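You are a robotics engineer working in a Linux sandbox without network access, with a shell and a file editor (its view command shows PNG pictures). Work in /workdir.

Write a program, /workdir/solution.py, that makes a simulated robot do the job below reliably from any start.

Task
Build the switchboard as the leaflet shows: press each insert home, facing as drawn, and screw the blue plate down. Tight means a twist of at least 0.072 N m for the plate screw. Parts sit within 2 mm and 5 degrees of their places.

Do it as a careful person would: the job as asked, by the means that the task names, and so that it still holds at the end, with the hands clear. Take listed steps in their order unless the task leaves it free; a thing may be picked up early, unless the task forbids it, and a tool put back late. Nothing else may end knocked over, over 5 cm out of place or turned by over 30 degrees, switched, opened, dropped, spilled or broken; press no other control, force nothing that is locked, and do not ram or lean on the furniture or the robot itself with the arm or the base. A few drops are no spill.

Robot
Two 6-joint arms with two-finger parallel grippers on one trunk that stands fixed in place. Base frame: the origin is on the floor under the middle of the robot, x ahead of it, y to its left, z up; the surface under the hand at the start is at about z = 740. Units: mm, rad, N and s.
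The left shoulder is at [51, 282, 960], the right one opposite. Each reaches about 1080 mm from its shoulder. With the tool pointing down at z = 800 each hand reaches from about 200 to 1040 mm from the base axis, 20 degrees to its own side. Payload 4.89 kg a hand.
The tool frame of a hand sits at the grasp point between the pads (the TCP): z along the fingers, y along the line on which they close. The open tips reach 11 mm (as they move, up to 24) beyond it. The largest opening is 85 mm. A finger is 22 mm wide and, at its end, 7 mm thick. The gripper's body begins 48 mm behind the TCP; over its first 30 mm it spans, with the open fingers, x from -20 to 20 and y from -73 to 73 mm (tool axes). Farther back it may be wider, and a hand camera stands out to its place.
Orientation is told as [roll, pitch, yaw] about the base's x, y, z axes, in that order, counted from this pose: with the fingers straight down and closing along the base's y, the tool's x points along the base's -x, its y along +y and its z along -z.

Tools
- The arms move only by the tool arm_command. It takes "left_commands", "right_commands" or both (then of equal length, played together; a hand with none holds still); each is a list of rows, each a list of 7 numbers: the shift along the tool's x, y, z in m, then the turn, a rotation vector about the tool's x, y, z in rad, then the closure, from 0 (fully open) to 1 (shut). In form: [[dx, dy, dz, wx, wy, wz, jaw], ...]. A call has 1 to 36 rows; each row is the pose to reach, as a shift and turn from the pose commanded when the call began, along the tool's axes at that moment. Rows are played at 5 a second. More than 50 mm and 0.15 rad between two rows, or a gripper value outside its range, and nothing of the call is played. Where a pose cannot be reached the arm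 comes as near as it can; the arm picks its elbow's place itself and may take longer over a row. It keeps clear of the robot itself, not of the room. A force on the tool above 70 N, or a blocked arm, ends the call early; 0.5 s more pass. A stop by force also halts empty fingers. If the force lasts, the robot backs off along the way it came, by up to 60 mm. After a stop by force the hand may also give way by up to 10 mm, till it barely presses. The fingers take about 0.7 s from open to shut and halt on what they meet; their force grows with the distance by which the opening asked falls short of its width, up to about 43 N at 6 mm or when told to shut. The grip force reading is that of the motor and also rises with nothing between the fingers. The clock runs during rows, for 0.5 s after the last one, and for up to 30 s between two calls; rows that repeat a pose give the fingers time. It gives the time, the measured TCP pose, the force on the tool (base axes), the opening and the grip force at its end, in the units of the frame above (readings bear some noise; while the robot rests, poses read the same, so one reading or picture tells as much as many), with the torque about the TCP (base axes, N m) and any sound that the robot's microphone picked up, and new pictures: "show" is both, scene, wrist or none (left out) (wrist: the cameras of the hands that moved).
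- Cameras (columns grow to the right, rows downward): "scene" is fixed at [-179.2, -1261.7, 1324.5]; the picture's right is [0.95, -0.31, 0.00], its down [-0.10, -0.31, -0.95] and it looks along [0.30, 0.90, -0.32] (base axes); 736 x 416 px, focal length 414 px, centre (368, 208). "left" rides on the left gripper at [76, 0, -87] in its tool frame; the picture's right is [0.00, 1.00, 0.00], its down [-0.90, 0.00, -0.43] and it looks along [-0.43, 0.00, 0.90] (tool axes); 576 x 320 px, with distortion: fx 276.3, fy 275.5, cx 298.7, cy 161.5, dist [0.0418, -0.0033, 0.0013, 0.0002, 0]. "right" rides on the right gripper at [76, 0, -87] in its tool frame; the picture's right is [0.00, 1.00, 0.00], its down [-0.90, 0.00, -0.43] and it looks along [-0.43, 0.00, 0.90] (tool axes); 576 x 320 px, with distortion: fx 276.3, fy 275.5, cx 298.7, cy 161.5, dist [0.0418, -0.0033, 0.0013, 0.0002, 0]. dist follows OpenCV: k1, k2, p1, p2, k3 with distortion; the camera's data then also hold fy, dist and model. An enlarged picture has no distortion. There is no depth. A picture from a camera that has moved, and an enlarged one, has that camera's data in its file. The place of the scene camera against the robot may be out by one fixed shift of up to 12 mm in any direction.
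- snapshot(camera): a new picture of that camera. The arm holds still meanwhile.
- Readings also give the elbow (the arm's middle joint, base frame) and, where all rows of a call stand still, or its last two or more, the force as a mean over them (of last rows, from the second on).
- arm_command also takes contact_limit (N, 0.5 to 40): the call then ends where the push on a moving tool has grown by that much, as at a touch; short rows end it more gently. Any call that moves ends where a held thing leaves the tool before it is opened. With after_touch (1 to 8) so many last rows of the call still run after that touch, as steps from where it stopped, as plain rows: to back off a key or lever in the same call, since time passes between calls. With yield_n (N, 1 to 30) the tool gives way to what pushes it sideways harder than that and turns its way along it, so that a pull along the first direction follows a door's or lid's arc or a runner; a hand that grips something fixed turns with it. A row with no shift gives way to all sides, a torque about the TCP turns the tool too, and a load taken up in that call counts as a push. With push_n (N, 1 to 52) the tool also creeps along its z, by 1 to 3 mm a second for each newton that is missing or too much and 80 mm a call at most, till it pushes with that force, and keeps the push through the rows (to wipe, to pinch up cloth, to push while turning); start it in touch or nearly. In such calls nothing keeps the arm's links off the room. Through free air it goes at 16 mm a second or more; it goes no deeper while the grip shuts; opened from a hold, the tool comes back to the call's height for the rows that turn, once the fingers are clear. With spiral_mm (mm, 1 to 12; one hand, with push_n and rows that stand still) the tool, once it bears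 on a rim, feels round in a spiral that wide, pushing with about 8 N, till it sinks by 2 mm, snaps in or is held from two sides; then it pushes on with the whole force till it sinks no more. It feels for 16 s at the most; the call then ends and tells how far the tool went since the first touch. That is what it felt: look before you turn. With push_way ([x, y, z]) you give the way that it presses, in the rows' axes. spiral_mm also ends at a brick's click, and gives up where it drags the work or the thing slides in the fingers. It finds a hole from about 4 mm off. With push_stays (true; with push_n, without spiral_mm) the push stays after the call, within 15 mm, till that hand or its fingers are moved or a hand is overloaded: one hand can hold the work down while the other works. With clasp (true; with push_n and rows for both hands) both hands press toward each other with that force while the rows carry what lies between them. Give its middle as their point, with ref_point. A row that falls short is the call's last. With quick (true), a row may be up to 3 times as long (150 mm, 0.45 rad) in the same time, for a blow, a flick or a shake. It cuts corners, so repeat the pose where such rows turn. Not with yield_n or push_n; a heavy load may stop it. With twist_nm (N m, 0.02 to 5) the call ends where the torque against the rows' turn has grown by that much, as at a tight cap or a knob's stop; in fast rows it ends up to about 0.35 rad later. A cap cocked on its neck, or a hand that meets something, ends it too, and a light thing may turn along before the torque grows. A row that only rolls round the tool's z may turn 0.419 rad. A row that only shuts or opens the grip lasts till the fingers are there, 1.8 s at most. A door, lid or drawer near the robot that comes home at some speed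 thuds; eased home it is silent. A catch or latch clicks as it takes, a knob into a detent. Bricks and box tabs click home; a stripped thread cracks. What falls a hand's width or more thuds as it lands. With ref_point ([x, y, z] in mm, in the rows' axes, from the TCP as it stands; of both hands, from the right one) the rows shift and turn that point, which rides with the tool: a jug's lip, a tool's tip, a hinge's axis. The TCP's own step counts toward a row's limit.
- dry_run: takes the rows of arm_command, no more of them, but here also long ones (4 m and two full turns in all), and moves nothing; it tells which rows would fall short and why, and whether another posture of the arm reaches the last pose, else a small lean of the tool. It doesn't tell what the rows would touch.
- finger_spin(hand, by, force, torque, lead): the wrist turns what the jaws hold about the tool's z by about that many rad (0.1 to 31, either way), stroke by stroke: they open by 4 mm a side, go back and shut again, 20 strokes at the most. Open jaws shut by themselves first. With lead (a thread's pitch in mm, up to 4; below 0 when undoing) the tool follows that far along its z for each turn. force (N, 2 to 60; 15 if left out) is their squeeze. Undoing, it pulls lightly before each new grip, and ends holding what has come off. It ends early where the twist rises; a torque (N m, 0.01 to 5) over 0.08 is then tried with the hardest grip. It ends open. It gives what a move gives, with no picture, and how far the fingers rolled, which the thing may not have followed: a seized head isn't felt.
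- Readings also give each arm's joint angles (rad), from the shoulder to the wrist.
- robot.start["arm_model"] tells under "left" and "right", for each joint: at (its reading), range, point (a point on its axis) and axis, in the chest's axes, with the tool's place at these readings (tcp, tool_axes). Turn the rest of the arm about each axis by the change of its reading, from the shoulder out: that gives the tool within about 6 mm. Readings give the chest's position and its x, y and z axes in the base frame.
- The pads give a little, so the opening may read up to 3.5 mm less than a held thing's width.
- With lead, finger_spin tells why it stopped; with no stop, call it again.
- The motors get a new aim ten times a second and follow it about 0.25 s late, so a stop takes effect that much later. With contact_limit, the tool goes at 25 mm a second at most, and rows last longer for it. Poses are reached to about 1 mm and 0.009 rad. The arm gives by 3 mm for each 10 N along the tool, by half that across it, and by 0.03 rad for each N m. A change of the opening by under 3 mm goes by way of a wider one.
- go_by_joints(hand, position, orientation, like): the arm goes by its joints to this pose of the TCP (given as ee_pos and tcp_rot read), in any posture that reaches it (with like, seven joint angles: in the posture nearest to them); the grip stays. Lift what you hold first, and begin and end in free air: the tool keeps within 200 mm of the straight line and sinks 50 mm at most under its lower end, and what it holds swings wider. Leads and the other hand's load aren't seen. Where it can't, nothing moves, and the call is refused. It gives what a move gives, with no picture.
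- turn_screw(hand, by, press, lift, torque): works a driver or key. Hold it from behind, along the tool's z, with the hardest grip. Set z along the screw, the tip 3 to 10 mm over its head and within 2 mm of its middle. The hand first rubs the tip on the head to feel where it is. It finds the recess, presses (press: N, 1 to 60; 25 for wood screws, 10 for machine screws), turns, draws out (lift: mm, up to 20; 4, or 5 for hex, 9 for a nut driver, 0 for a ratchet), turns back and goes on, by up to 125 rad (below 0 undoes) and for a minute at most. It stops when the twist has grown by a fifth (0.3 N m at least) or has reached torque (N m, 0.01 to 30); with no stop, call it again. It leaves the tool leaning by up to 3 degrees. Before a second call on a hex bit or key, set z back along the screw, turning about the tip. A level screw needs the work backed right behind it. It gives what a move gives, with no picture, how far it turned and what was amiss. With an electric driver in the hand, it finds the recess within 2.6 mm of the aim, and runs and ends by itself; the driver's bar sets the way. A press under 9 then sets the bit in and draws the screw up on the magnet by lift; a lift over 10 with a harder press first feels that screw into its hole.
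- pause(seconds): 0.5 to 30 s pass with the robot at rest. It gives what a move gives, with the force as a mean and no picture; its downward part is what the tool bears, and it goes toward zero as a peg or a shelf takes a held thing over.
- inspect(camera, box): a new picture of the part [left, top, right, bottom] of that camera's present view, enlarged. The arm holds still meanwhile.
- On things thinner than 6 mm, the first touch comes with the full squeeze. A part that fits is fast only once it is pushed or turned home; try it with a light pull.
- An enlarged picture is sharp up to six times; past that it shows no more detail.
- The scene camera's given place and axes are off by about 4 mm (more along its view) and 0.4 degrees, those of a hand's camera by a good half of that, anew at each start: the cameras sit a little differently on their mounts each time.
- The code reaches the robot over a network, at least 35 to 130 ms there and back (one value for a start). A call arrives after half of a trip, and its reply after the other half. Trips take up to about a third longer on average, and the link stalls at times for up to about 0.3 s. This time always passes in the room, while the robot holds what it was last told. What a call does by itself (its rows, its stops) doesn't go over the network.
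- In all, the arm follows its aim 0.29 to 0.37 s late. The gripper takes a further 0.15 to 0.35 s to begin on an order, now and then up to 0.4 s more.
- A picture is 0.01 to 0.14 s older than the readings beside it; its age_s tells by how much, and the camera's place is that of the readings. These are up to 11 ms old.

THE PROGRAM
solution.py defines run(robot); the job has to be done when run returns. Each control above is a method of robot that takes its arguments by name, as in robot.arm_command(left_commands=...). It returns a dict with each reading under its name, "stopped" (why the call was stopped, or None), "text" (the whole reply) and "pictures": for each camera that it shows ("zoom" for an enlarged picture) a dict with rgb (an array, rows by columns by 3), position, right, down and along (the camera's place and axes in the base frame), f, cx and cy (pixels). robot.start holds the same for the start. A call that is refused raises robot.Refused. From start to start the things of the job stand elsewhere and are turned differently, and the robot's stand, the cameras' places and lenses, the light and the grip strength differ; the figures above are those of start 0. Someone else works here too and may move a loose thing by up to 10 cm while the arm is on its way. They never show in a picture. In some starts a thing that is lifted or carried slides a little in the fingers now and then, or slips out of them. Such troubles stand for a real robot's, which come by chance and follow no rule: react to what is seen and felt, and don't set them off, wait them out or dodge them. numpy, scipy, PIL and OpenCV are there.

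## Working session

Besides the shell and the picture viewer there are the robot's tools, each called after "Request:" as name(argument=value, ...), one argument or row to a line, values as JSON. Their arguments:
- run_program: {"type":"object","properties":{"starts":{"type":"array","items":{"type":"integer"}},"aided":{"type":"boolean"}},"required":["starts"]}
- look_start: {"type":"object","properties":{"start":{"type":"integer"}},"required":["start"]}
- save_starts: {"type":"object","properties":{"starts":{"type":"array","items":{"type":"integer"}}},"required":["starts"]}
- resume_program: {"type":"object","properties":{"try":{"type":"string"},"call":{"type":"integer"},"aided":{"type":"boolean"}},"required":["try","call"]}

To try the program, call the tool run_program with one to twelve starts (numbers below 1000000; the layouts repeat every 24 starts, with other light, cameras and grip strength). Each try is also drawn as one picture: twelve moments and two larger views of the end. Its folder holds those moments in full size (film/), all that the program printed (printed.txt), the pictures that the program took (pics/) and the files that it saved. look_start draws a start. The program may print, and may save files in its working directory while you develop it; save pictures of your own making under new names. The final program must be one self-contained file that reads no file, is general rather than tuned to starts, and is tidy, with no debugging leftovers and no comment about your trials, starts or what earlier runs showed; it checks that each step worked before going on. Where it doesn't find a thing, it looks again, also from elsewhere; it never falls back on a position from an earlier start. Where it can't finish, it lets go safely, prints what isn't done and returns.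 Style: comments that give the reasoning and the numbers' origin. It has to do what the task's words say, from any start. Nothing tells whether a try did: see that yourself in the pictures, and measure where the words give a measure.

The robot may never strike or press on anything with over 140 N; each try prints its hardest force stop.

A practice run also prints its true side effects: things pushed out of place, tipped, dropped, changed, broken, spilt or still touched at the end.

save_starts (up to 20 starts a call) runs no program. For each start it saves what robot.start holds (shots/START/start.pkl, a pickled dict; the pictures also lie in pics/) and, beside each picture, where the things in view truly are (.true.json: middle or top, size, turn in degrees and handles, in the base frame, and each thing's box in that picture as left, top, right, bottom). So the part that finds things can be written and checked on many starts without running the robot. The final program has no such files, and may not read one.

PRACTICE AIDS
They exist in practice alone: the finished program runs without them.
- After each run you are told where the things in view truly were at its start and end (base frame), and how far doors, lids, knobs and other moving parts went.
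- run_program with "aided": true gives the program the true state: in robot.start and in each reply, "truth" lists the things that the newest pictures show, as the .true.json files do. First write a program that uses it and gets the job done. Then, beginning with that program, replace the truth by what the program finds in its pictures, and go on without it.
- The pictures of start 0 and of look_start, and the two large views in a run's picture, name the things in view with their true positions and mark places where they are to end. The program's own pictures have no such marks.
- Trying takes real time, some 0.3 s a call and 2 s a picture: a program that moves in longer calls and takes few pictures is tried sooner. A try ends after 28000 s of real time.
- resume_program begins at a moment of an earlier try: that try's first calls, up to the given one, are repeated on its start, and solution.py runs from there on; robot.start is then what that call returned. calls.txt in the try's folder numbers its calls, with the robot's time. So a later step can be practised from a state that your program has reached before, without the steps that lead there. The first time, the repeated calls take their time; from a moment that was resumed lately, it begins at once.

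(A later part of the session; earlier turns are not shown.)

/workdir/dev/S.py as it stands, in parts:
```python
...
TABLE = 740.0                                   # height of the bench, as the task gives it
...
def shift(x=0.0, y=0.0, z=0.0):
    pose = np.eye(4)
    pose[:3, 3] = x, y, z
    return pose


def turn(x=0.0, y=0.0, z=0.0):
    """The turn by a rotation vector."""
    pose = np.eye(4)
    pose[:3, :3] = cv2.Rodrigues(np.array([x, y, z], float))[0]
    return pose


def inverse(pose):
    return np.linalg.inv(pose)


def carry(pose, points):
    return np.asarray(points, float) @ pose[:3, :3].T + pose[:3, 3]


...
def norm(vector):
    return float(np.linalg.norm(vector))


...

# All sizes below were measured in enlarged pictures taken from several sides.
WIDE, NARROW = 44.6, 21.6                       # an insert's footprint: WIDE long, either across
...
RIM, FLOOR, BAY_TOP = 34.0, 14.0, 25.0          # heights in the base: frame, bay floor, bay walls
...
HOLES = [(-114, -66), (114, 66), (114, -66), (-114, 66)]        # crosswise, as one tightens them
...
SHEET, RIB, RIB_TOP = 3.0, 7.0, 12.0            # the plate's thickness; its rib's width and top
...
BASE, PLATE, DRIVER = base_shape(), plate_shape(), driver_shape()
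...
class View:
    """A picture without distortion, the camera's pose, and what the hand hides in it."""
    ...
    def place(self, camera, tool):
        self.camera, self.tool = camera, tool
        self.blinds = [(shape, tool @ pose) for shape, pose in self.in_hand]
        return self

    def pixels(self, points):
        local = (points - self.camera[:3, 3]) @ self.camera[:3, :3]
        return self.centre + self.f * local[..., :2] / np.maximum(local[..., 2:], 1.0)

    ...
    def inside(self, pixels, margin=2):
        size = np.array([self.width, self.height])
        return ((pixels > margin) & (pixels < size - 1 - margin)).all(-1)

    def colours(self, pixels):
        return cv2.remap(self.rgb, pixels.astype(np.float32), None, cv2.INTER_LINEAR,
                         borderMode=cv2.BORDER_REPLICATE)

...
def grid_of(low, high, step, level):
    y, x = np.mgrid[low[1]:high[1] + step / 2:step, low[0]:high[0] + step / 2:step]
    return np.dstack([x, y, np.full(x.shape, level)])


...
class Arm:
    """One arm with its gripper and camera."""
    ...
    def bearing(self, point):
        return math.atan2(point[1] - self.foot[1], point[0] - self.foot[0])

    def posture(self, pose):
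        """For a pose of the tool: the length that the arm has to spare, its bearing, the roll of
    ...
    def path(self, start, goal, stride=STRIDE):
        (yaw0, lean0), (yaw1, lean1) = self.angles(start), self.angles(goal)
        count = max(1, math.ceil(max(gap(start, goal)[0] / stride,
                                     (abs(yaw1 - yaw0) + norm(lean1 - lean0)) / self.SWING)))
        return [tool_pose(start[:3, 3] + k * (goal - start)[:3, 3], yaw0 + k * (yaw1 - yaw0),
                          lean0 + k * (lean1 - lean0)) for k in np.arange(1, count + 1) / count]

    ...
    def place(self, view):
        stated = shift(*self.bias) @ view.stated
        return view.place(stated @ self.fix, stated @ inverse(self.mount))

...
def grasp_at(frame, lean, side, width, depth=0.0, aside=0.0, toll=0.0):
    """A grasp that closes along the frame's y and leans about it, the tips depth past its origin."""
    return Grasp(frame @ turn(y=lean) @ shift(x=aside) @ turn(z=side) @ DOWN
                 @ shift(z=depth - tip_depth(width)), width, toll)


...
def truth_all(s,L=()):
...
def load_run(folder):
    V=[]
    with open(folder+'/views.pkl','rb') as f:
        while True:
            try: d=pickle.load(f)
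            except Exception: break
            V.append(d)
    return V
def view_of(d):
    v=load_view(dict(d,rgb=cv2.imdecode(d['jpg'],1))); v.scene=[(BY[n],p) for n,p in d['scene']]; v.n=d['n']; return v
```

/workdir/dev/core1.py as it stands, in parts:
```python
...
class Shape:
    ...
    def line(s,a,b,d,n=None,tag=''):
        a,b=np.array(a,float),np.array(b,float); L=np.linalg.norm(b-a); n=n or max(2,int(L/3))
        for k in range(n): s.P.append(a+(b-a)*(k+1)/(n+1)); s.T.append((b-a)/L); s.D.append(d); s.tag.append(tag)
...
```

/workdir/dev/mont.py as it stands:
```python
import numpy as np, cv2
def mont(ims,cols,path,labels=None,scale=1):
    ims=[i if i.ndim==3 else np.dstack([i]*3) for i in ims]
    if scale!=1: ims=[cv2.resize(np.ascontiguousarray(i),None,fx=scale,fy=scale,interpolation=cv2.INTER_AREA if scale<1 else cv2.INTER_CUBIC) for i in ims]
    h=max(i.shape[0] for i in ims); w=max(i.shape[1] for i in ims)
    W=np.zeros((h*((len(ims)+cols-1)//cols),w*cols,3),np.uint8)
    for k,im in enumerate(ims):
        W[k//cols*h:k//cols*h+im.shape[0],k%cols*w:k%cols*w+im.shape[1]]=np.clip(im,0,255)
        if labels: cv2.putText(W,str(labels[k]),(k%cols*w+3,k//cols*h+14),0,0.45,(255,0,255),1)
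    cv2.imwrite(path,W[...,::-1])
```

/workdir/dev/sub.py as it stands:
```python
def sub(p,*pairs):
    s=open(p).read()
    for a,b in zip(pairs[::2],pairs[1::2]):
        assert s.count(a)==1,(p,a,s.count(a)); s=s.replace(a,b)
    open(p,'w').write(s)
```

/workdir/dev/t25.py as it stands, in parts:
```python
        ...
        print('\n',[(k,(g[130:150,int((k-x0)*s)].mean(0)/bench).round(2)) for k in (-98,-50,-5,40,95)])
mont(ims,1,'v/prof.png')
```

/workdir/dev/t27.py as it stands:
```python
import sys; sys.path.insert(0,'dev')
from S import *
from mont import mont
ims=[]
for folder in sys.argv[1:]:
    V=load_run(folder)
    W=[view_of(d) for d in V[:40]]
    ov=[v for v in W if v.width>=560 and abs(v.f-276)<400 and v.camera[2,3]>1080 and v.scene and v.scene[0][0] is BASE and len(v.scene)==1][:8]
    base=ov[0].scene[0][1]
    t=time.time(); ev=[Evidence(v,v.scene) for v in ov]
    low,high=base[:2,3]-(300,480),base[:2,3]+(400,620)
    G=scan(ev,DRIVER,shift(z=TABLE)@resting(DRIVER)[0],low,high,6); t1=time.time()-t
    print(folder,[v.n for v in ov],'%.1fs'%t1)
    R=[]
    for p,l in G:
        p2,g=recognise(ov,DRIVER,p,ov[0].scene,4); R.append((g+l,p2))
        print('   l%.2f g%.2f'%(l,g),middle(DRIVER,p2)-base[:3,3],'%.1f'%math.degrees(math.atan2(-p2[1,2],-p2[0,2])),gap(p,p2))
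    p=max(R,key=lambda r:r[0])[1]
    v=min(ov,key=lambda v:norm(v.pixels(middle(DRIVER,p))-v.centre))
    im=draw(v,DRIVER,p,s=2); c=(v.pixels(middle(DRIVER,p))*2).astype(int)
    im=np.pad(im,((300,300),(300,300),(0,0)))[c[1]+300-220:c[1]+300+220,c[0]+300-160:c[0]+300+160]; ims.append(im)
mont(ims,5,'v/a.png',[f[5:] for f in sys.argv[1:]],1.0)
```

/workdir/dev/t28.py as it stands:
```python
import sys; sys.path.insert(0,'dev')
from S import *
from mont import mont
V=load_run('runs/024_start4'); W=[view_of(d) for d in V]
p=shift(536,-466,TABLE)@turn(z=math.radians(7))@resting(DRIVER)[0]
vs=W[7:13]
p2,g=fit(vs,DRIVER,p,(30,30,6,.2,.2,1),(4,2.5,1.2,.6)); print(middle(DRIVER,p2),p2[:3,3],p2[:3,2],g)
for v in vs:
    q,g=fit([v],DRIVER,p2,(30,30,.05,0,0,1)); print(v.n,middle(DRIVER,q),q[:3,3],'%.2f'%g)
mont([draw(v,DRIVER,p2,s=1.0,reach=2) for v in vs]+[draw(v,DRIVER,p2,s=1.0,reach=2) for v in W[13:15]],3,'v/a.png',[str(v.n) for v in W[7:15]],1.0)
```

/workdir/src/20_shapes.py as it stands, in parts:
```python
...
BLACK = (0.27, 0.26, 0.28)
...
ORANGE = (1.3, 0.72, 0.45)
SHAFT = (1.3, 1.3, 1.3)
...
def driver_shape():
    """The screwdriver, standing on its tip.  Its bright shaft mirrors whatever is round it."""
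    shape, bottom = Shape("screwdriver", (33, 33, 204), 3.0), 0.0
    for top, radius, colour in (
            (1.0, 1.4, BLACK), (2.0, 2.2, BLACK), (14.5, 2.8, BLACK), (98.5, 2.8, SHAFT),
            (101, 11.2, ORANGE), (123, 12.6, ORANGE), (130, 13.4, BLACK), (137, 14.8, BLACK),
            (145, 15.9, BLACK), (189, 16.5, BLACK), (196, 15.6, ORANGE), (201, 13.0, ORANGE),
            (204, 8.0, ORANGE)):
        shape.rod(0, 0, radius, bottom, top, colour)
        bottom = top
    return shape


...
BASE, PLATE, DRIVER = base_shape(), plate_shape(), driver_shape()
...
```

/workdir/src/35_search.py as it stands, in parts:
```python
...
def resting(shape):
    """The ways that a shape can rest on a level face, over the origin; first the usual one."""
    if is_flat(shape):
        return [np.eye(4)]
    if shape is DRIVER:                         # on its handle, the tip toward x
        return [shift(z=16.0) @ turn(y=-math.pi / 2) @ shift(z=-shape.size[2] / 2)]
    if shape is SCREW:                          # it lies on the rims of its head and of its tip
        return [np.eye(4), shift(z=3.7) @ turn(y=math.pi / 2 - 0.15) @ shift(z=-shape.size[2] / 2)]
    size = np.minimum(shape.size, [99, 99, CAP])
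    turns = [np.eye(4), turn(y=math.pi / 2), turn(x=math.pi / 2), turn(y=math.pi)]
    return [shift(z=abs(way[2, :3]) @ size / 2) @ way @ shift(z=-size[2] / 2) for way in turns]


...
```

View /workdir/v/a.png

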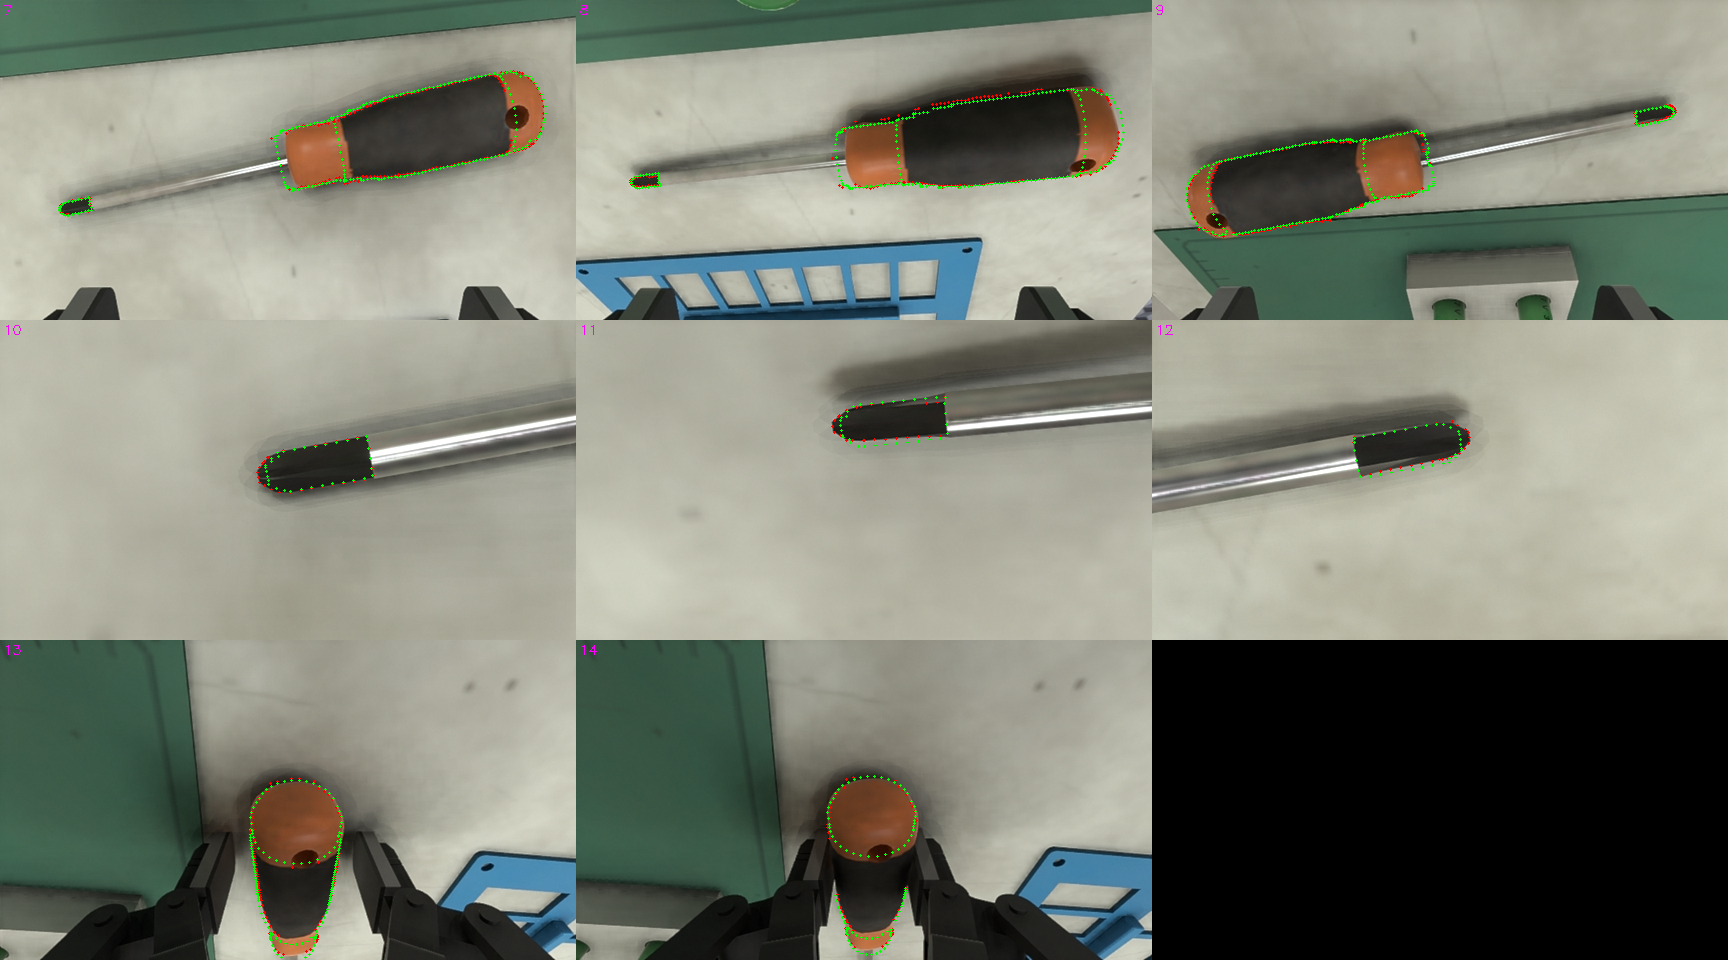

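```bash
cd /workdir && cat > dev/t29.py <<'E'
import sys; sys.path.insert(0,'dev')
from S import *
V=load_run('runs/024_start4'); W=[view_of(d) for d in V]
tip=np.array([636.8,-455.4,746.0]); u=np.array([534.6,-467.05,751.63])-tip; u/=norm(u); print(u)
ims=[]
for n,lo,hi,half in (7,-5,215,20),(8,-5,215,20),(9,-5,215,20),(10,-3,37,4),(11,-3,37,4),(12,-3,37,4):
    v=W[n]; k=1600/(hi-lo); s=np.arange(lo,hi,1/k); t=np.arange(-half,half,1/k)
    ax=tip+s[:,None]*u; side=np.cross(u,ax-v.camera[:3,3]); side/=np.linalg.norm(side,axis=1)[:,None]
    P=ax[None]+t[:,None,None]*side[None]
    im=v.colours(v.pixels(P)).astype(np.uint8)[...,::-1].copy()
    st=10 if hi>100 else 2
    for x in range(0,hi,st):
        c=int((x-lo)*k); cv2.line(im,(c,0),(c,10),(0,0,255)); cv2.putText(im,str(x),(c+2,22),0,.4,(0,0,255))
    for y in range(-half,half,5 if hi>100 else 1):
        r=int((y+half)*k); 
        for c in range(0,1600,200): cv2.line(im,(c,r),(c+8,r),(255,0,0) if y else (0,255,0))
    ims.append(im[:,:1600])
cv2.imwrite('v/prof.png',np.vstack([i[:,:1599] for i in ims]))
E
python3 dev/t29.py
```

```text
[-0.99 -0.11  0.05]
```

View /workdir/v/prof.png

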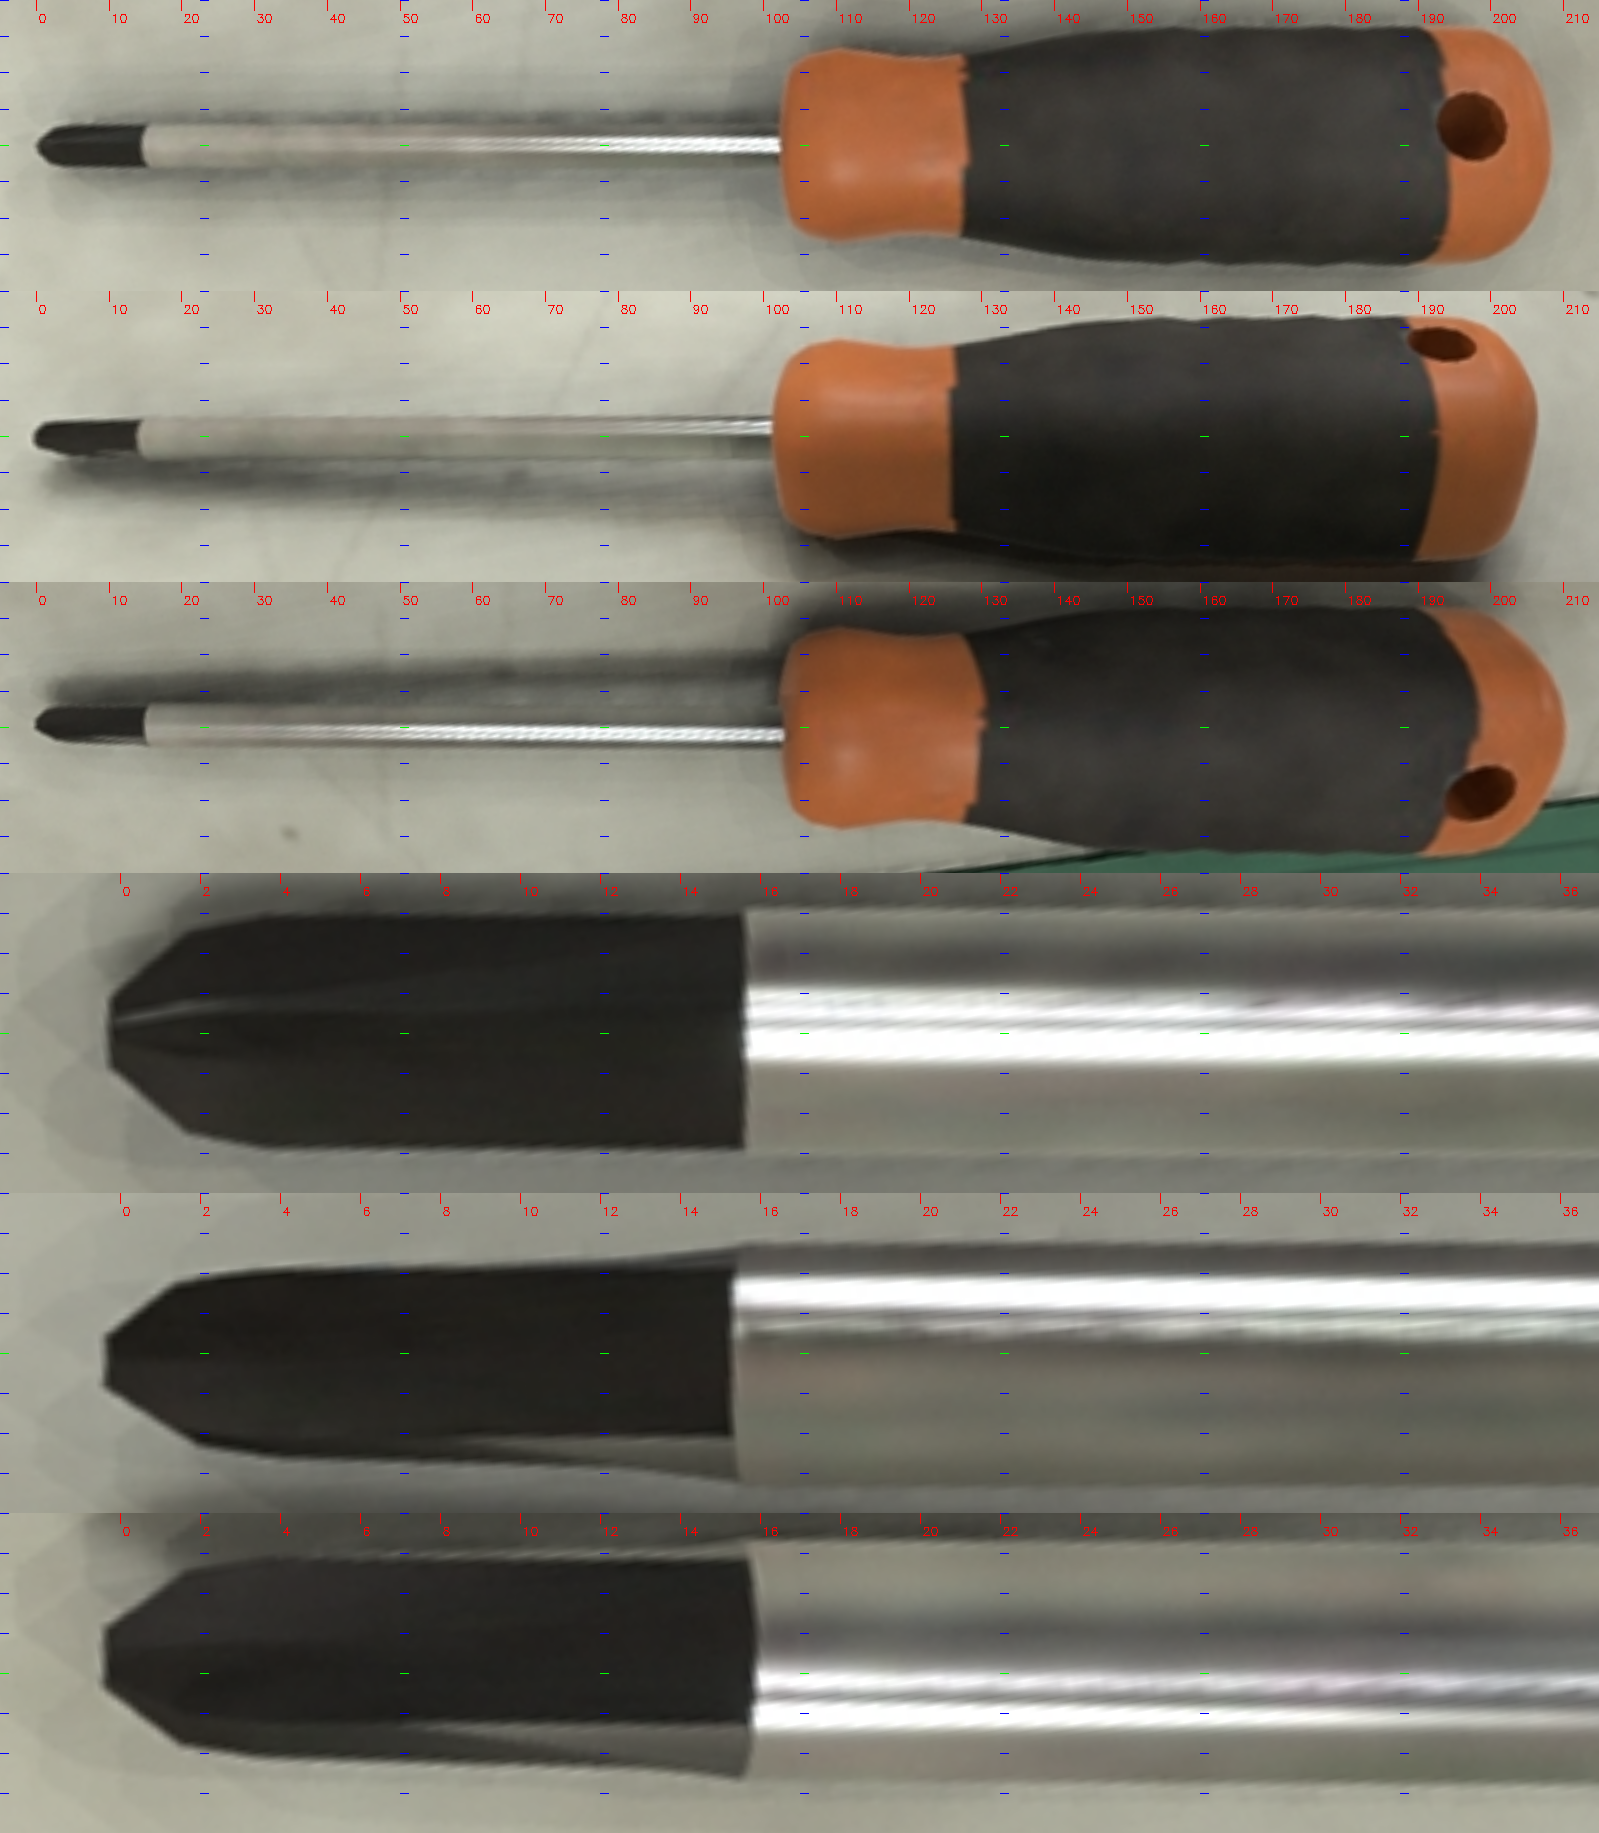

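```bash
cd /workdir && python3 - <<'E'
import sys; sys.path.insert(0,'dev')
from sub import sub
sub('src/20_shapes.py',
'''(33, 33, 204), 3.0), 0.0
    for top, radius, colour in (
            (1.0, 1.4, BLACK), (2.0, 2.2, BLACK), (14.5, 2.8, BLACK), (98.5, 2.8, SHAFT),
            (101, 11.2, ORANGE), (123, 12.6, ORANGE), (130, 13.4, BLACK), (137, 14.8, BLACK),
            (145, 15.9, BLACK), (189, 16.5, BLACK), (196, 15.6, ORANGE), (201, 13.0, ORANGE),
            (204, 8.0, ORANGE)):
''','''(33, 33, 206), 3.0), 0.0
    for top, radius, colour in (
            (1.0, 1.0, BLACK), (2.0, 1.8, BLACK), (15.7, 2.6, BLACK), (102.5, 2.9, SHAFT),
            (105, 9.5, ORANGE), (127, 12.8, ORANGE), (133, 13.1, BLACK), (139, 14.4, BLACK),
            (147, 15.6, BLACK), (190, 16.5, BLACK), (198, 15.8, ORANGE), (203, 12.0, ORANGE),
            (206, 6.5, ORANGE)):
''')
sub('src/35_search.py',
'''    if shape is DRIVER:                         # on its handle, the tip toward x
        return [shift(z=16.0) @ turn(y=-math.pi / 2) @ shift(z=-shape.size[2] / 2)]
''','''    if shape is DRIVER:                         # on its handle, the tip toward x and a little down
        return [shift(z=12.0) @ turn(y=0.06 - math.pi / 2) @ shift(z=-shape.size[2] / 2)]
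''')
E
dev/mk.sh; python3 dev/t28.py; python3 dev/t27.py runs/020_start{0,1,4} runs/021_start{2,3,5}
```

```text
[ 534.76 -467.04  751.49] [ 636.92 -455.37  745.56] [-0.99 -0.11  0.06] 0.5691944211601841
7 [ 534.56 -467.12  751.48] [ 636.74 -455.59  745.55] 0.58
8 [ 534.95 -467.01  751.48] [ 637.09 -455.09  745.55] 0.49
9 [ 534.81 -467.31  751.48] [ 636.95 -455.42  745.55] 0.61
10 [ 535.09 -469.3   751.49] [ 636.96 -455.24  745.56] 0.74
11 [ 534.86 -468.15  751.49] [ 636.88 -455.26  745.56] 0.72
12 [ 535.06 -469.27  751.49] [ 636.91 -455.13  745.56] 0.71
runs/020_start0 [6, 7, 8, 9, 15, 16, 17, 18] 8.3s
   l0.87 g0.61 [-103.04 -399.5    11.98] -7.4 (12.164326833199256, 0.07877103718177929)
   l0.80 g0.46 [-209.17 -391.36   12.  ] 178.9 (13.035271814775149, 0.09315141571751397)
   l0.67 g0.34 [-138.32  580.14   12.  ] 143.0 (11.317624506940682, 0.0678072821218963)
   l0.65 g0.35 [-54.57 581.05  12.  ] 44.6 (4.333614516922054, 0.021688788583573714)
   l0.62 g0.46 [-170.43   91.18   12.  ] 87.9 (6.29085623116781, 0.03788764134768376)
   l0.61 g0.45 [-175.65  -44.92   12.  ] -92.2 (9.558884862589762, 0.04459720163373076)
runs/020_start1 [6, 7, 8, 9, 15, 16, 17, 18] 6.9s
   l0.80 g0.45 [-116.05 -366.07   12.  ] 160.0 (2.2554779274425076, 0.0033198093321819637)
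   l0.76 g0.44 [ -15.82 -395.06   12.  ] -14.3 (18.39688034259871, 0.1404280401699806)
   l0.70 g0.34 [-88.23 508.33  12.  ] -145.4 (6.735585707732503, 0.04166578316221128)
   l0.68 g0.32 [  7.45 589.14  12.  ] 43.0 (9.899821657766765, 0.050804694992592554)
   l0.61 g0.37 [ 64.01 209.72  12.  ] -18.0 (12.906010660729425, 0.08987668950180487)
   l0.61 g0.36 [-43.39 237.29  12.  ] 167.6 (5.893311933480945, 0.013107065356174317)
runs/020_start4 [6, 7, 8, 9, 15, 16, 17, 18] 5.2s
   l0.88 g0.61 [ -45.46 -369.71   11.98] 6.8 (7.3722859512388, 0.05539360699141774)
   l0.78 g0.43 [-150.55 -386.62   12.  ] -167.7 (6.480485067187486, 0.03561528012338916)
   l0.68 g0.33 [-119.49  525.97   12.  ] -143.1 (7.400456246354958, 0.05839972845006131)
   l0.66 g0.33 [-31.71 592.12  12.  ] 39.6 (4.626764612786659, 0.008493610126205378)
   l0.61 g0.42 [-149.31  -26.19   12.  ] -87.0 (7.742792819409398, 0.04652364831293446)
   l0.61 g0.44 [-148.47  107.43   12.  ] 86.7 (0.6501535808736896, 0.001835438364320071)
runs/021_start2 [6, 7, 8, 9, 15, 16, 17, 18] 5.0s
   l0.83 g0.39 [ -60.53 -385.31   11.99] 177.7 (1.4091400295462877, 0.013749381753772705)
   l0.83 g0.54 [  43.72 -389.14   11.99] -1.9 (6.2474479007928485, 0.017143055759408984)
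   l0.70 g0.34 [-82.67 481.18  12.  ] -146.0 (5.947654622378314, 0.0516360068619318)
   l0.68 g0.33 [ 13.09 546.9   12.  ] 36.7 (5.302355392783566, 0.0009728173585549456)
   l0.64 g0.51 [-57.01 112.24  12.  ] -101.1 (23.44118593225343, 0.1406876566166165)
   l0.60 g0.36 [ -7.92 220.96  12.  ] 51.2 (8.23884179524998, 0.018981903937707923)
runs/021_start3 [6, 7, 8, 9, 15, 16, 17, 18] 7.5s
   l0.87 g0.41 [ -88.08 -372.53   12.  ] 169.2 (4.7416701906011784, 0.04088822552910102)
   l0.82 g0.61 [  13.94 -394.52   11.98] -12.6 (8.076471719035018, 0.052765879625176655)
   l0.67 g0.33 [-131.07  504.42   12.  ] -144.0 (10.101793603790881, 0.07438540489114784)
   l0.67 g0.33 [-40.08 573.18  12.  ] 39.5 (3.335458942720557, 0.048371637381283326)
   l0.62 g0.43 [-165.9    87.65   12.  ] 92.5 (6.115562398809887, 0.04083881284791677)
   l0.56 g0.44 [-157.09  -43.95   12.  ] -84.6 (7.050715457869853, 0.03017468932470783)
runs/021_start5 [6, 7, 8, 9, 15, 16, 17, 18] 7.0s
   l0.88 g0.61 [ -87.17 -368.98   11.97] -11.3 (5.493382795312018, 0.03016025412808282)
   l0.67 g0.34 [ -4.21 594.88  12.  ] 37.4 (4.252678321522456, 0.01191017974795055)
   l0.67 g0.36 [-99.62 601.1   12.  ] 142.3 (2.644441607802368, 0.020553907487781544)
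   l0.66 g0.44 [-191.49 -347.5    12.  ] 168.9 (5.222630982721839, 0.03514520755326291)
   l0.64 g0.41 [183.71 298.68  12.  ] -48.6 (31.13512997239487, 0.19208447638161905)
   l0.62 g0.38 [103.51 390.23  12.  ] 131.1 (3.3390821259925776, 0.01609146297820505)
```

View /workdir/v/a.png

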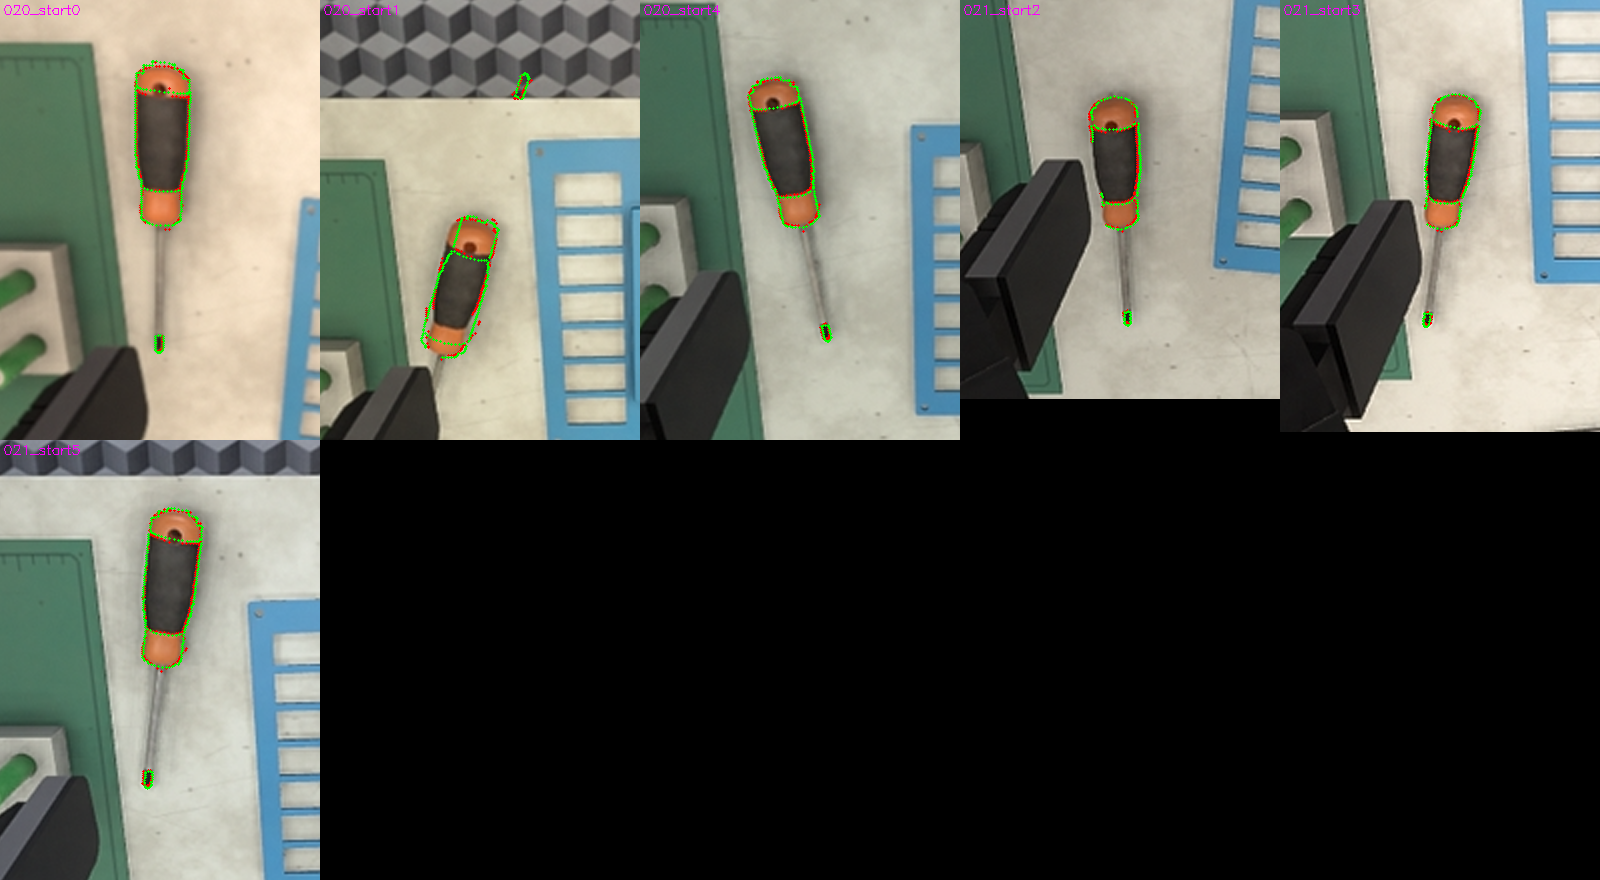

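```bash
cd /workdir && cat > dev/t30.py <<'E'
import sys; sys.path.insert(0,'dev')
from S import *
class R: pass
A=[]
for s in range(24):
    r=R(); r.start=pickle.load(open('shots/%d/start.pkl'%s,'rb')); A.append((Arm(r,'right'),[p for sh,p in truth_all(s) if sh is BASE][0]))
print(np.array([[*a.mount[:3,3],math.acos(a.mount[2,2]),a.lens[0],*a.lens[1],*a.frame,*a.foot] for a,_ in A]).T)
for G in 112,115:
  for phi in .64,.68,.72,.76,.8:
    g=grasp_at(shift(z=G),phi,math.pi,26,5); tip=inverse(g.tool)[:3,3]; vs=[]; sp=[]
    for a,base in A:
        l=carry(inverse(a.mount),tip); vs.append(a.lens[1][1]+a.lens[0]*l[1]/l[2])
        for x,y in HOLES:
            p=carry(base,[x,y,RIM+SHEET+12])
            sp.append(min(a.posture(shift(*p)@turn(z=a.bearing(p)+math.pi+w)@g.tool)[0] for w in(-.88,0,.88)))
    print(G,phi,tip,'v %.0f..%.0f'%(min(vs),max(vs)),np.sort(sp)[:4])
E
python3 dev/t30.py
```

```text
[[  76.2    75.4    75.2    75.1    76.     75.5    75.9    75.5    75.8    75.7    75.9    75.6    75.8    75.6    75.7    75.8    76.     75.7    75.5    75.7    75.5    76.2    75.6    75.7 ]
 [   0.22   -0.2    -0.3     0.1     0.      0.07   -0.2     0.3     0.03    0.3     0.12    0.4    -0.3     0.1    -0.5     0.2     0.1     0.3     0.3    -0.5    -0.12    0.1    -0.4    -0.1 ]
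 [ -87.8   -87.6   -87.8   -87.8   -87.6   -87.3   -87.3   -87.3   -87.4   -88.    -87.6   -87.5   -87.4   -87.5   -87.6   -87.8   -87.6   -87.6   -87.6   -87.6   -87.8   -87.7   -87.5   -87.6 ]
 [   0.45    0.45    0.44    0.44    0.45    0.45    0.44    0.44    0.44    0.44    0.45    0.44    0.44    0.44    0.44    0.44    0.45    0.45    0.44    0.45    0.44    0.44    0.44    0.45]
 [ 276.3   276.3   276.3   276.3   276.3   276.3   276.3   276.3   276.3   276.3   276.3   276.3   276.3   276.3   276.3   276.3   276.3   276.3   276.3   276.3   276.3   276.3   276.3   276.3 ]
 [ 298.7   298.7   298.7   298.7   298.7   298.7   298.7   298.7   298.7   298.7   298.7   298.7   298.7   298.7   298.7   298.7   298.7   298.7   298.7   298.7   298.7   298.7   298.7   298.7 ]
 [ 161.5   161.5   161.5   161.5   161.5   161.5   161.5   161.5   161.5   161.5   161.5   161.5   161.5   161.5   161.5   161.5   161.5   161.5   161.5   161.5   161.5   161.5   161.5   161.5 ]
 [ 576.    576.    576.    576.    576.    576.    576.    576.    576.    576.    576.    576.    576.    576.    576.    576.    576.    576.    576.    576.    576.    576.    576.    576.  ]
 [ 320.    320.    320.    320.    320.    320.    320.    320.    320.    320.    320.    320.    320.    320.    320.    320.    320.    320.    320.    320.    320.    320.    320.    320.  ]
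 [  60.     60.     60.     60.1    60.     59.9    60.     60.     60.     59.9    60.     60.     60.2    59.8    60.1    60.1    59.9    60.1    60.     60.1    59.9    60.     60.     60.  ]
 [-420.2  -420.   -419.9  -420.1  -419.9  -420.1  -419.8  -420.   -419.9  -420.   -420.   -419.7  -420.1  -420.   -420.   -420.1  -420.   -420.   -420.   -419.9  -420.1  -420.   -419.8  -420.2 ]
 [ 960.2   960.    959.9   959.9   959.8   960.    960.2   960.2   960.    960.    960.    960.1   960.1   960.    960.    959.9   959.9   959.8   959.9   960.2   959.9   960.    959.9   959.8 ]]
112 0.64 [ 66.89  -0.   108.73] v 43..46 [ 9.02 16.27 31.53 31.81]
112 0.68 [ 70.42  -0.   105.98] v 38..40 [13.19 20.45 35.71 35.99]
112 0.72 [ 73.85  -0.   103.1 ] v 32..34 [17.01 24.26 39.54 39.81]
112 0.76 [ 77.16  -0.   100.08] v 26..28 [20.44 27.7  42.98 43.25]
112 0.8 [80.34 -0.   96.93] v 20..22 [23.45 30.71 46.   46.26]
115 0.64 [ 68.68  -0.   111.14] v 40..42 [ 8.62 15.87 31.12 31.39]
115 0.68 [ 72.31  -0.   108.31] v 34..36 [12.82 20.07 35.33 35.61]
115 0.72 [ 75.83  -0.   105.35] v 28..30 [16.67 23.92 39.19 39.46]
115 0.76 [ 79.23  -0.   102.25] v 22..24 [20.13 27.39 42.66 42.94]
115 0.8 [82.5  -0.   99.02] v 16..18 [23.18 30.44 45.72 45.99]
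```

```bash
cd /workdir && cat dev/xe.py | cut -c1-330; tail -5 runs/027_start5/out.txt | cut -c1-250; head -c 1500 runs/027_start5/calls.txt
```

```text
# ---- dev: which heavy stroke takes the screw farthest
def _build(self):
    self.park(self.arms[1]); fast_survey(self, 4)
    self.draw_board_near = lambda arm: None
    arm = self.arms[0]; robot = arm.robot
    listed = [t['centre'] for t in robot.start['truth'] if t['name'] == 'plate screw']
    self.install(PLATE, [shift(z=RIM)])
    self.loose = [t for t in self.loose if any(norm(t.pose[:2, 3] - c[:2]) < 10 for c in listed)] or self.loose
    free = sorted([shift(x, y, SEATED) for x, y in HOLES], key=lambda s: norm(((self.base @ s)[:3, 3] - arm.foot)[:2]))
    self.install(SCREW, [free[1]])
    tq = lambda: arm.reply[arm.side + '_ft_torque'][2]
    seat = self.fitted[1][1] @ shift(z=-STARTED); S = dict(ref=0)
    def yaw():
        T = robot.snapshot(camera=arm.side)['truth']; p = (self.base @ seat)[:2, 3]
        y = [t['yaw'] for t in T if t['name'] == 'plate screw' and norm(np.array(t['centre'][:2]) - p) < 12]
        return round(math.degrees(wrap(math.radians(S['ref'] - y[0]) + yaw_of(self.base))), 1) if y else None
    def off(): arm.ease(3); arm.rise(12); arm.grip(30); y = yaw(); arm.asked = 0.0; return y
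    def land(point): arm.move(tool_pose(point, arm.angles(arm.pose)[0])); arm.servo(self.wind_back(arm, point), 0.4, 0.1); arm.push(52, 16)
    def light(n):
        a, point = self.over_head(seat)
        for _ in range(n): self.wind_back(arm, point); arm.roll(arm.pose, 6, STROKE, 0.4, push_n=LIGHT)
        return off()
    for n in 5, 5, 5: y = light(n)
    S['ref'] = -(y or 0)
    for name, deeper, angle, step in ('short52', 0, 0.15, 0.05), ('52 long', 0, 3.0, 0.1), ('62 long', 3.3, 3.0, 0.1), ('62 fast', 3.3, 3.0, 0.4), ('62 slow', 3.3, 1.0, 0.03):
        res = []
        for k in range(5):
            if k % 2 == 0: a, point = self.over_head(seat)
            land(point)
            if deeper: arm.play([arm.pose @ shift(z=deeper)] * 2)
            F = arm.force.copy(); arm.roll(arm.pose, 0, angle, step); t = tq(); F1 = arm.force.copy(); st = arm.stopped[20:50]
            res.append((off(), t, round(F[2]), round(F1[2]), st))
        say('STATE', name, *['%s/%.2f/%d-%d%s' % r for r in res], PY(self.base))
        a, point = self.over_head(seat); land(point); arm.roll(arm.pose, 0, 0.3, 0.1); arm.play([arm.pose @ shift(z=3.3)] * 2); arm.roll(arm.pose, 0, -1.6, 0.1); u = off()
        say('STATE', 'undone', u, 'light', light(2))
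Job.build=_build
 1192 < roll (889.8 -165.3 813.3 y-78.1 t180.0) 1 -3.01 0.40 -> None tq0.00 [888.9 -165.4 812.7 y94 l0.00] F[0.  0.4 0.1] w0.0  
 1196 < roll (888.9 -165.4 812.7 y94.4 t179.8) 6 3.00 0.40 -> None tq0.04 [890.6 -165.6 804.2 y-77 l0.00] F[ 0.1 -2.1  9.9] w0.0  
 1200 < grip 30 -> None tq0.03 [889.6 -165.3 816.1 y-78 l0.01] F[-0.3  0.3  0.2] w29.8  
 1200 STATE undone 35.8 light 36.0
 1200 > recover
1 4.0 s arm_command
2 6.7 s arm_command
3 6.7 s inspect
4 14.6 s arm_command
5 14.7 s inspect
6 16.7 s arm_command
7 16.8 s inspect
8 20.9 s arm_command
9 21.2 s inspect
10 24.6 s arm_command
11 24.7 s inspect
12 29.6 s arm_command
13 33.1 s arm_command
14 33.4 s inspect
15 40.9 s arm_command
16 41.0 s inspect
17 43.9 s arm_command
18 44.0 s inspect
19 47.1 s arm_command
20 47.1 s inspect
21 50.3 s arm_command
22 50.3 s inspect
23 55.3 s arm_command
24 55.4 s inspect
25 58.3 s arm_command
26 58.4 s inspect
27 75.3 s arm_command
28 75.3 s inspect
29 79.2 s arm_command
30 79.3 s inspect
31 83.4 s arm_command
32 83.5 s inspect
33 87.4 s arm_command
34 87.4 s inspect
35 91.9 s arm_command
36 92.0 s inspect
37 95.9 s arm_command
38 95.9 s inspect
39 100.6 s arm_command
40 100.7 s inspect
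41 104.5 s arm_command
42 104.6 s inspect
43 112.4 s arm_command
44 112.5 s inspect
45 114.6 s arm_command
46 117.3 s arm_command
47 118.5 s arm_command
48 119.8 s arm_command
49 119.9 s inspect
50 121.8 s arm_command
51 121.8 s inspect
52 123.3 s arm_command
53 127.7 s arm_command
54 127.8 s inspect
55 128.3 s inspect
56 129.9 s arm_command
57 131.4 s arm_command
58 131.5 s inspect
59 133.1 s arm_command
60 134.2 s arm_command
61 135.4 s arm_command
62 136.5 s arm_command
63 137.6 s arm_command
64 138.8 s arm_command
65 139.9 s arm_command
66 141.2 s arm_command
67 142.3 s arm_command
68 143.5 s arm_command
69 144.6 s arm_command
70 147.4 s arm_command
71 150.1 s arm_command
72 151.2 s arm_comman
```

```bash
cd /workdir && grep DRY runs/024_start4/out.txt | cut -c1-330; python3 - <<'E'
import pickle,numpy as np
np.set_printoptions(suppress=True,precision=2)
s=pickle.load(open('/workdir/shots/4/start.pkl','rb')); m=s['arm_model']['right']
for k in m: print(k,np.array(m[k]))
E
```

```text
   74 DRY 0.2 0 True [572.7  -0.5   0.7] [ 337.5 -429.5  982.4] ['every row is in reach']
   74 DRY 0.2 3.141592653589793 True [572.7  -0.5  -2.5] [ 337.5 -429.5  982.4] ['every row is in reach']
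   74 DRY 0.4 0 True [618.3  -0.6   0.7] [ 299.5 -429.3  954.5] ['every row is in reach']
   74 DRY 0.4 3.141592653589793 True [618.3  -0.6  -2.4] [ 299.5 -429.3  954.5] ['every row is in reach']
   74 DRY 0.6 0 True [653.8  -0.8   0.8] [ 267.3 -429.   920.4] ['every row is in reach']
   74 DRY 0.6 3.141592653589793 True [653.8  -0.8  -2.4] [ 267.3 -429.   920.4] ['every row is in reach']
   74 DRY 0.8 0 True [670.8  -0.9   0.8] [ 241.8 -428.6  881. ] ["right hand would fall short: row 1 (row 1: the arm would meet the robot's body; short by 22.0 mm and 0.227 rad; no clear posture reaches the last pose from here; it does with the tool turned by [-0.157, 0.175, -0.14] rad about the base axes)"]
   74 DRY 0.8 3.141592653589793 True [670.8  -0.9  -2.3] [ 241.8 -428.6  881. ] ["right hand would fall short: row 1 (row 1: the arm would meet the robot's body; short by 11.0 mm and 0.122 rad; no clear posture reaches the last pose from here; it does with the tool turned by [0.175, 0.017, 0.192] rad about the base axes)"]
   74 DRY 1.0 0 True [662.1  -1.    0.9] [ 223.6 -428.6  836.9] ["right hand would fall short: row 1 (row 1: the arm would meet the robot's body; short by 44.0 mm and 0.454 rad; no clear posture reaches the last pose from here; it does with the tool turned by [-0.14, -0.017, -0.227] rad about the base axes)"]
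   74 DRY 1.0 3.141592653589793 True [662.1  -1.   -2.3] [ 223.6 -428.6  836.9] ["right hand would fall short: row 1 (row 1: the arm would meet the robot's body; short by 27.0 mm and 0.297 rad; no clear posture reaches the last pose from here; it does with the tool turned by [0.035, -0.262, 0.0] rad about the base axes)"]
   74 DRY 1.1 0 True [648.2  -1.1   0.9] [ 217.3 -429.2  812.8] ["right hand would fall short: row 1 (row 1: the arm would meet the robot's body; short by 50.0 mm and 0.524 rad; another posture of the arm reaches the last pose)"]
   74 DRY 1.1 3.141592653589793 True [648.2  -1.1  -2.3] [ 217.3 -429.2  812.8] ["right hand would fall short: row 1 (row 1: the arm would meet the robot's body; short by 33.0 mm and 0.384 rad; another posture of the arm reaches the last pose)"]
at [0.01 0.14 0.   1.57 1.72 1.57 0.01]
range [[-2.97  2.97]
 [-1.66  1.95]
 [ 0.    0.  ]
 [ 0.03  2.86]
 [-1.15  4.76]
 [-2.97  2.97]
 [-3.05  3.05]]
point [[  60.  -420.     0. ]
 [  58.9 -282.     0. ]
 [  58.9 -282.     0. ]
 [ 120.8 -412.5  420.6]
 [ 508.7 -409.5  364.3]
 [ 507.7 -282.5  364.3]
 [ 607.8 -281.7  264.3]]
axis [[ 0.    0.    1.  ]
 [-0.01  1.    0.  ]
 [ 0.    0.    0.  ]
 [-0.01  1.    0.  ]
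 [ 0.01 -1.    0.  ]
 [-1.   -0.01 -0.  ]
 [ 0.    0.   -1.  ]]
slides [False False False False False False False]
tcp [ 607.8 -281.7  122.3]
tool_axes [[-1.  0. -0.]
 [ 0.  1.  0.]
 [ 0.  0. -1.]]
```

```bash
cd /workdir && cat > dev/t31.py <<'E'
import sys; sys.path.insert(0,'dev')
from S import *
from mont import mont
ims=[]
for s in range(24):
    st=pickle.load(open('shots/%d/start.pkl'%s,'rb')); base=[p for sh,p in truth_all(s) if sh is BASE][0]
    out=[]
    for cam in 'right','scene':
        pic=st['pictures'][cam]; v=View(pic,[]); v.place(v.stated,np.eye(4))
        low=np.array([380,base[1,3]-500]); g=grid_of(low,low+(600,250),2.0,TABLE+15)
        px=v.pixels(g); im=v.colours(px)*v.inside(px)[...,None]; im=im.astype(np.uint8)[::-1].copy()
        for x in range(400,1000,100): cv2.line(im,((x-380)//2,0),((x-380)//2,8),(255,0,0)); cv2.putText(im,str(x),((x-380)//2+2,16),0,.35,(255,0,0))
        out.append(im)
    ims.append(np.vstack(out))
mont(ims,6,'v/a.png',['      %d y0=%d'%(s,[p for sh,p in truth_all(s) if sh is BASE][0][1,3]-375) for s in range(24)],1.0)
E
python3 dev/t31.py
```

```text
(no output)
```

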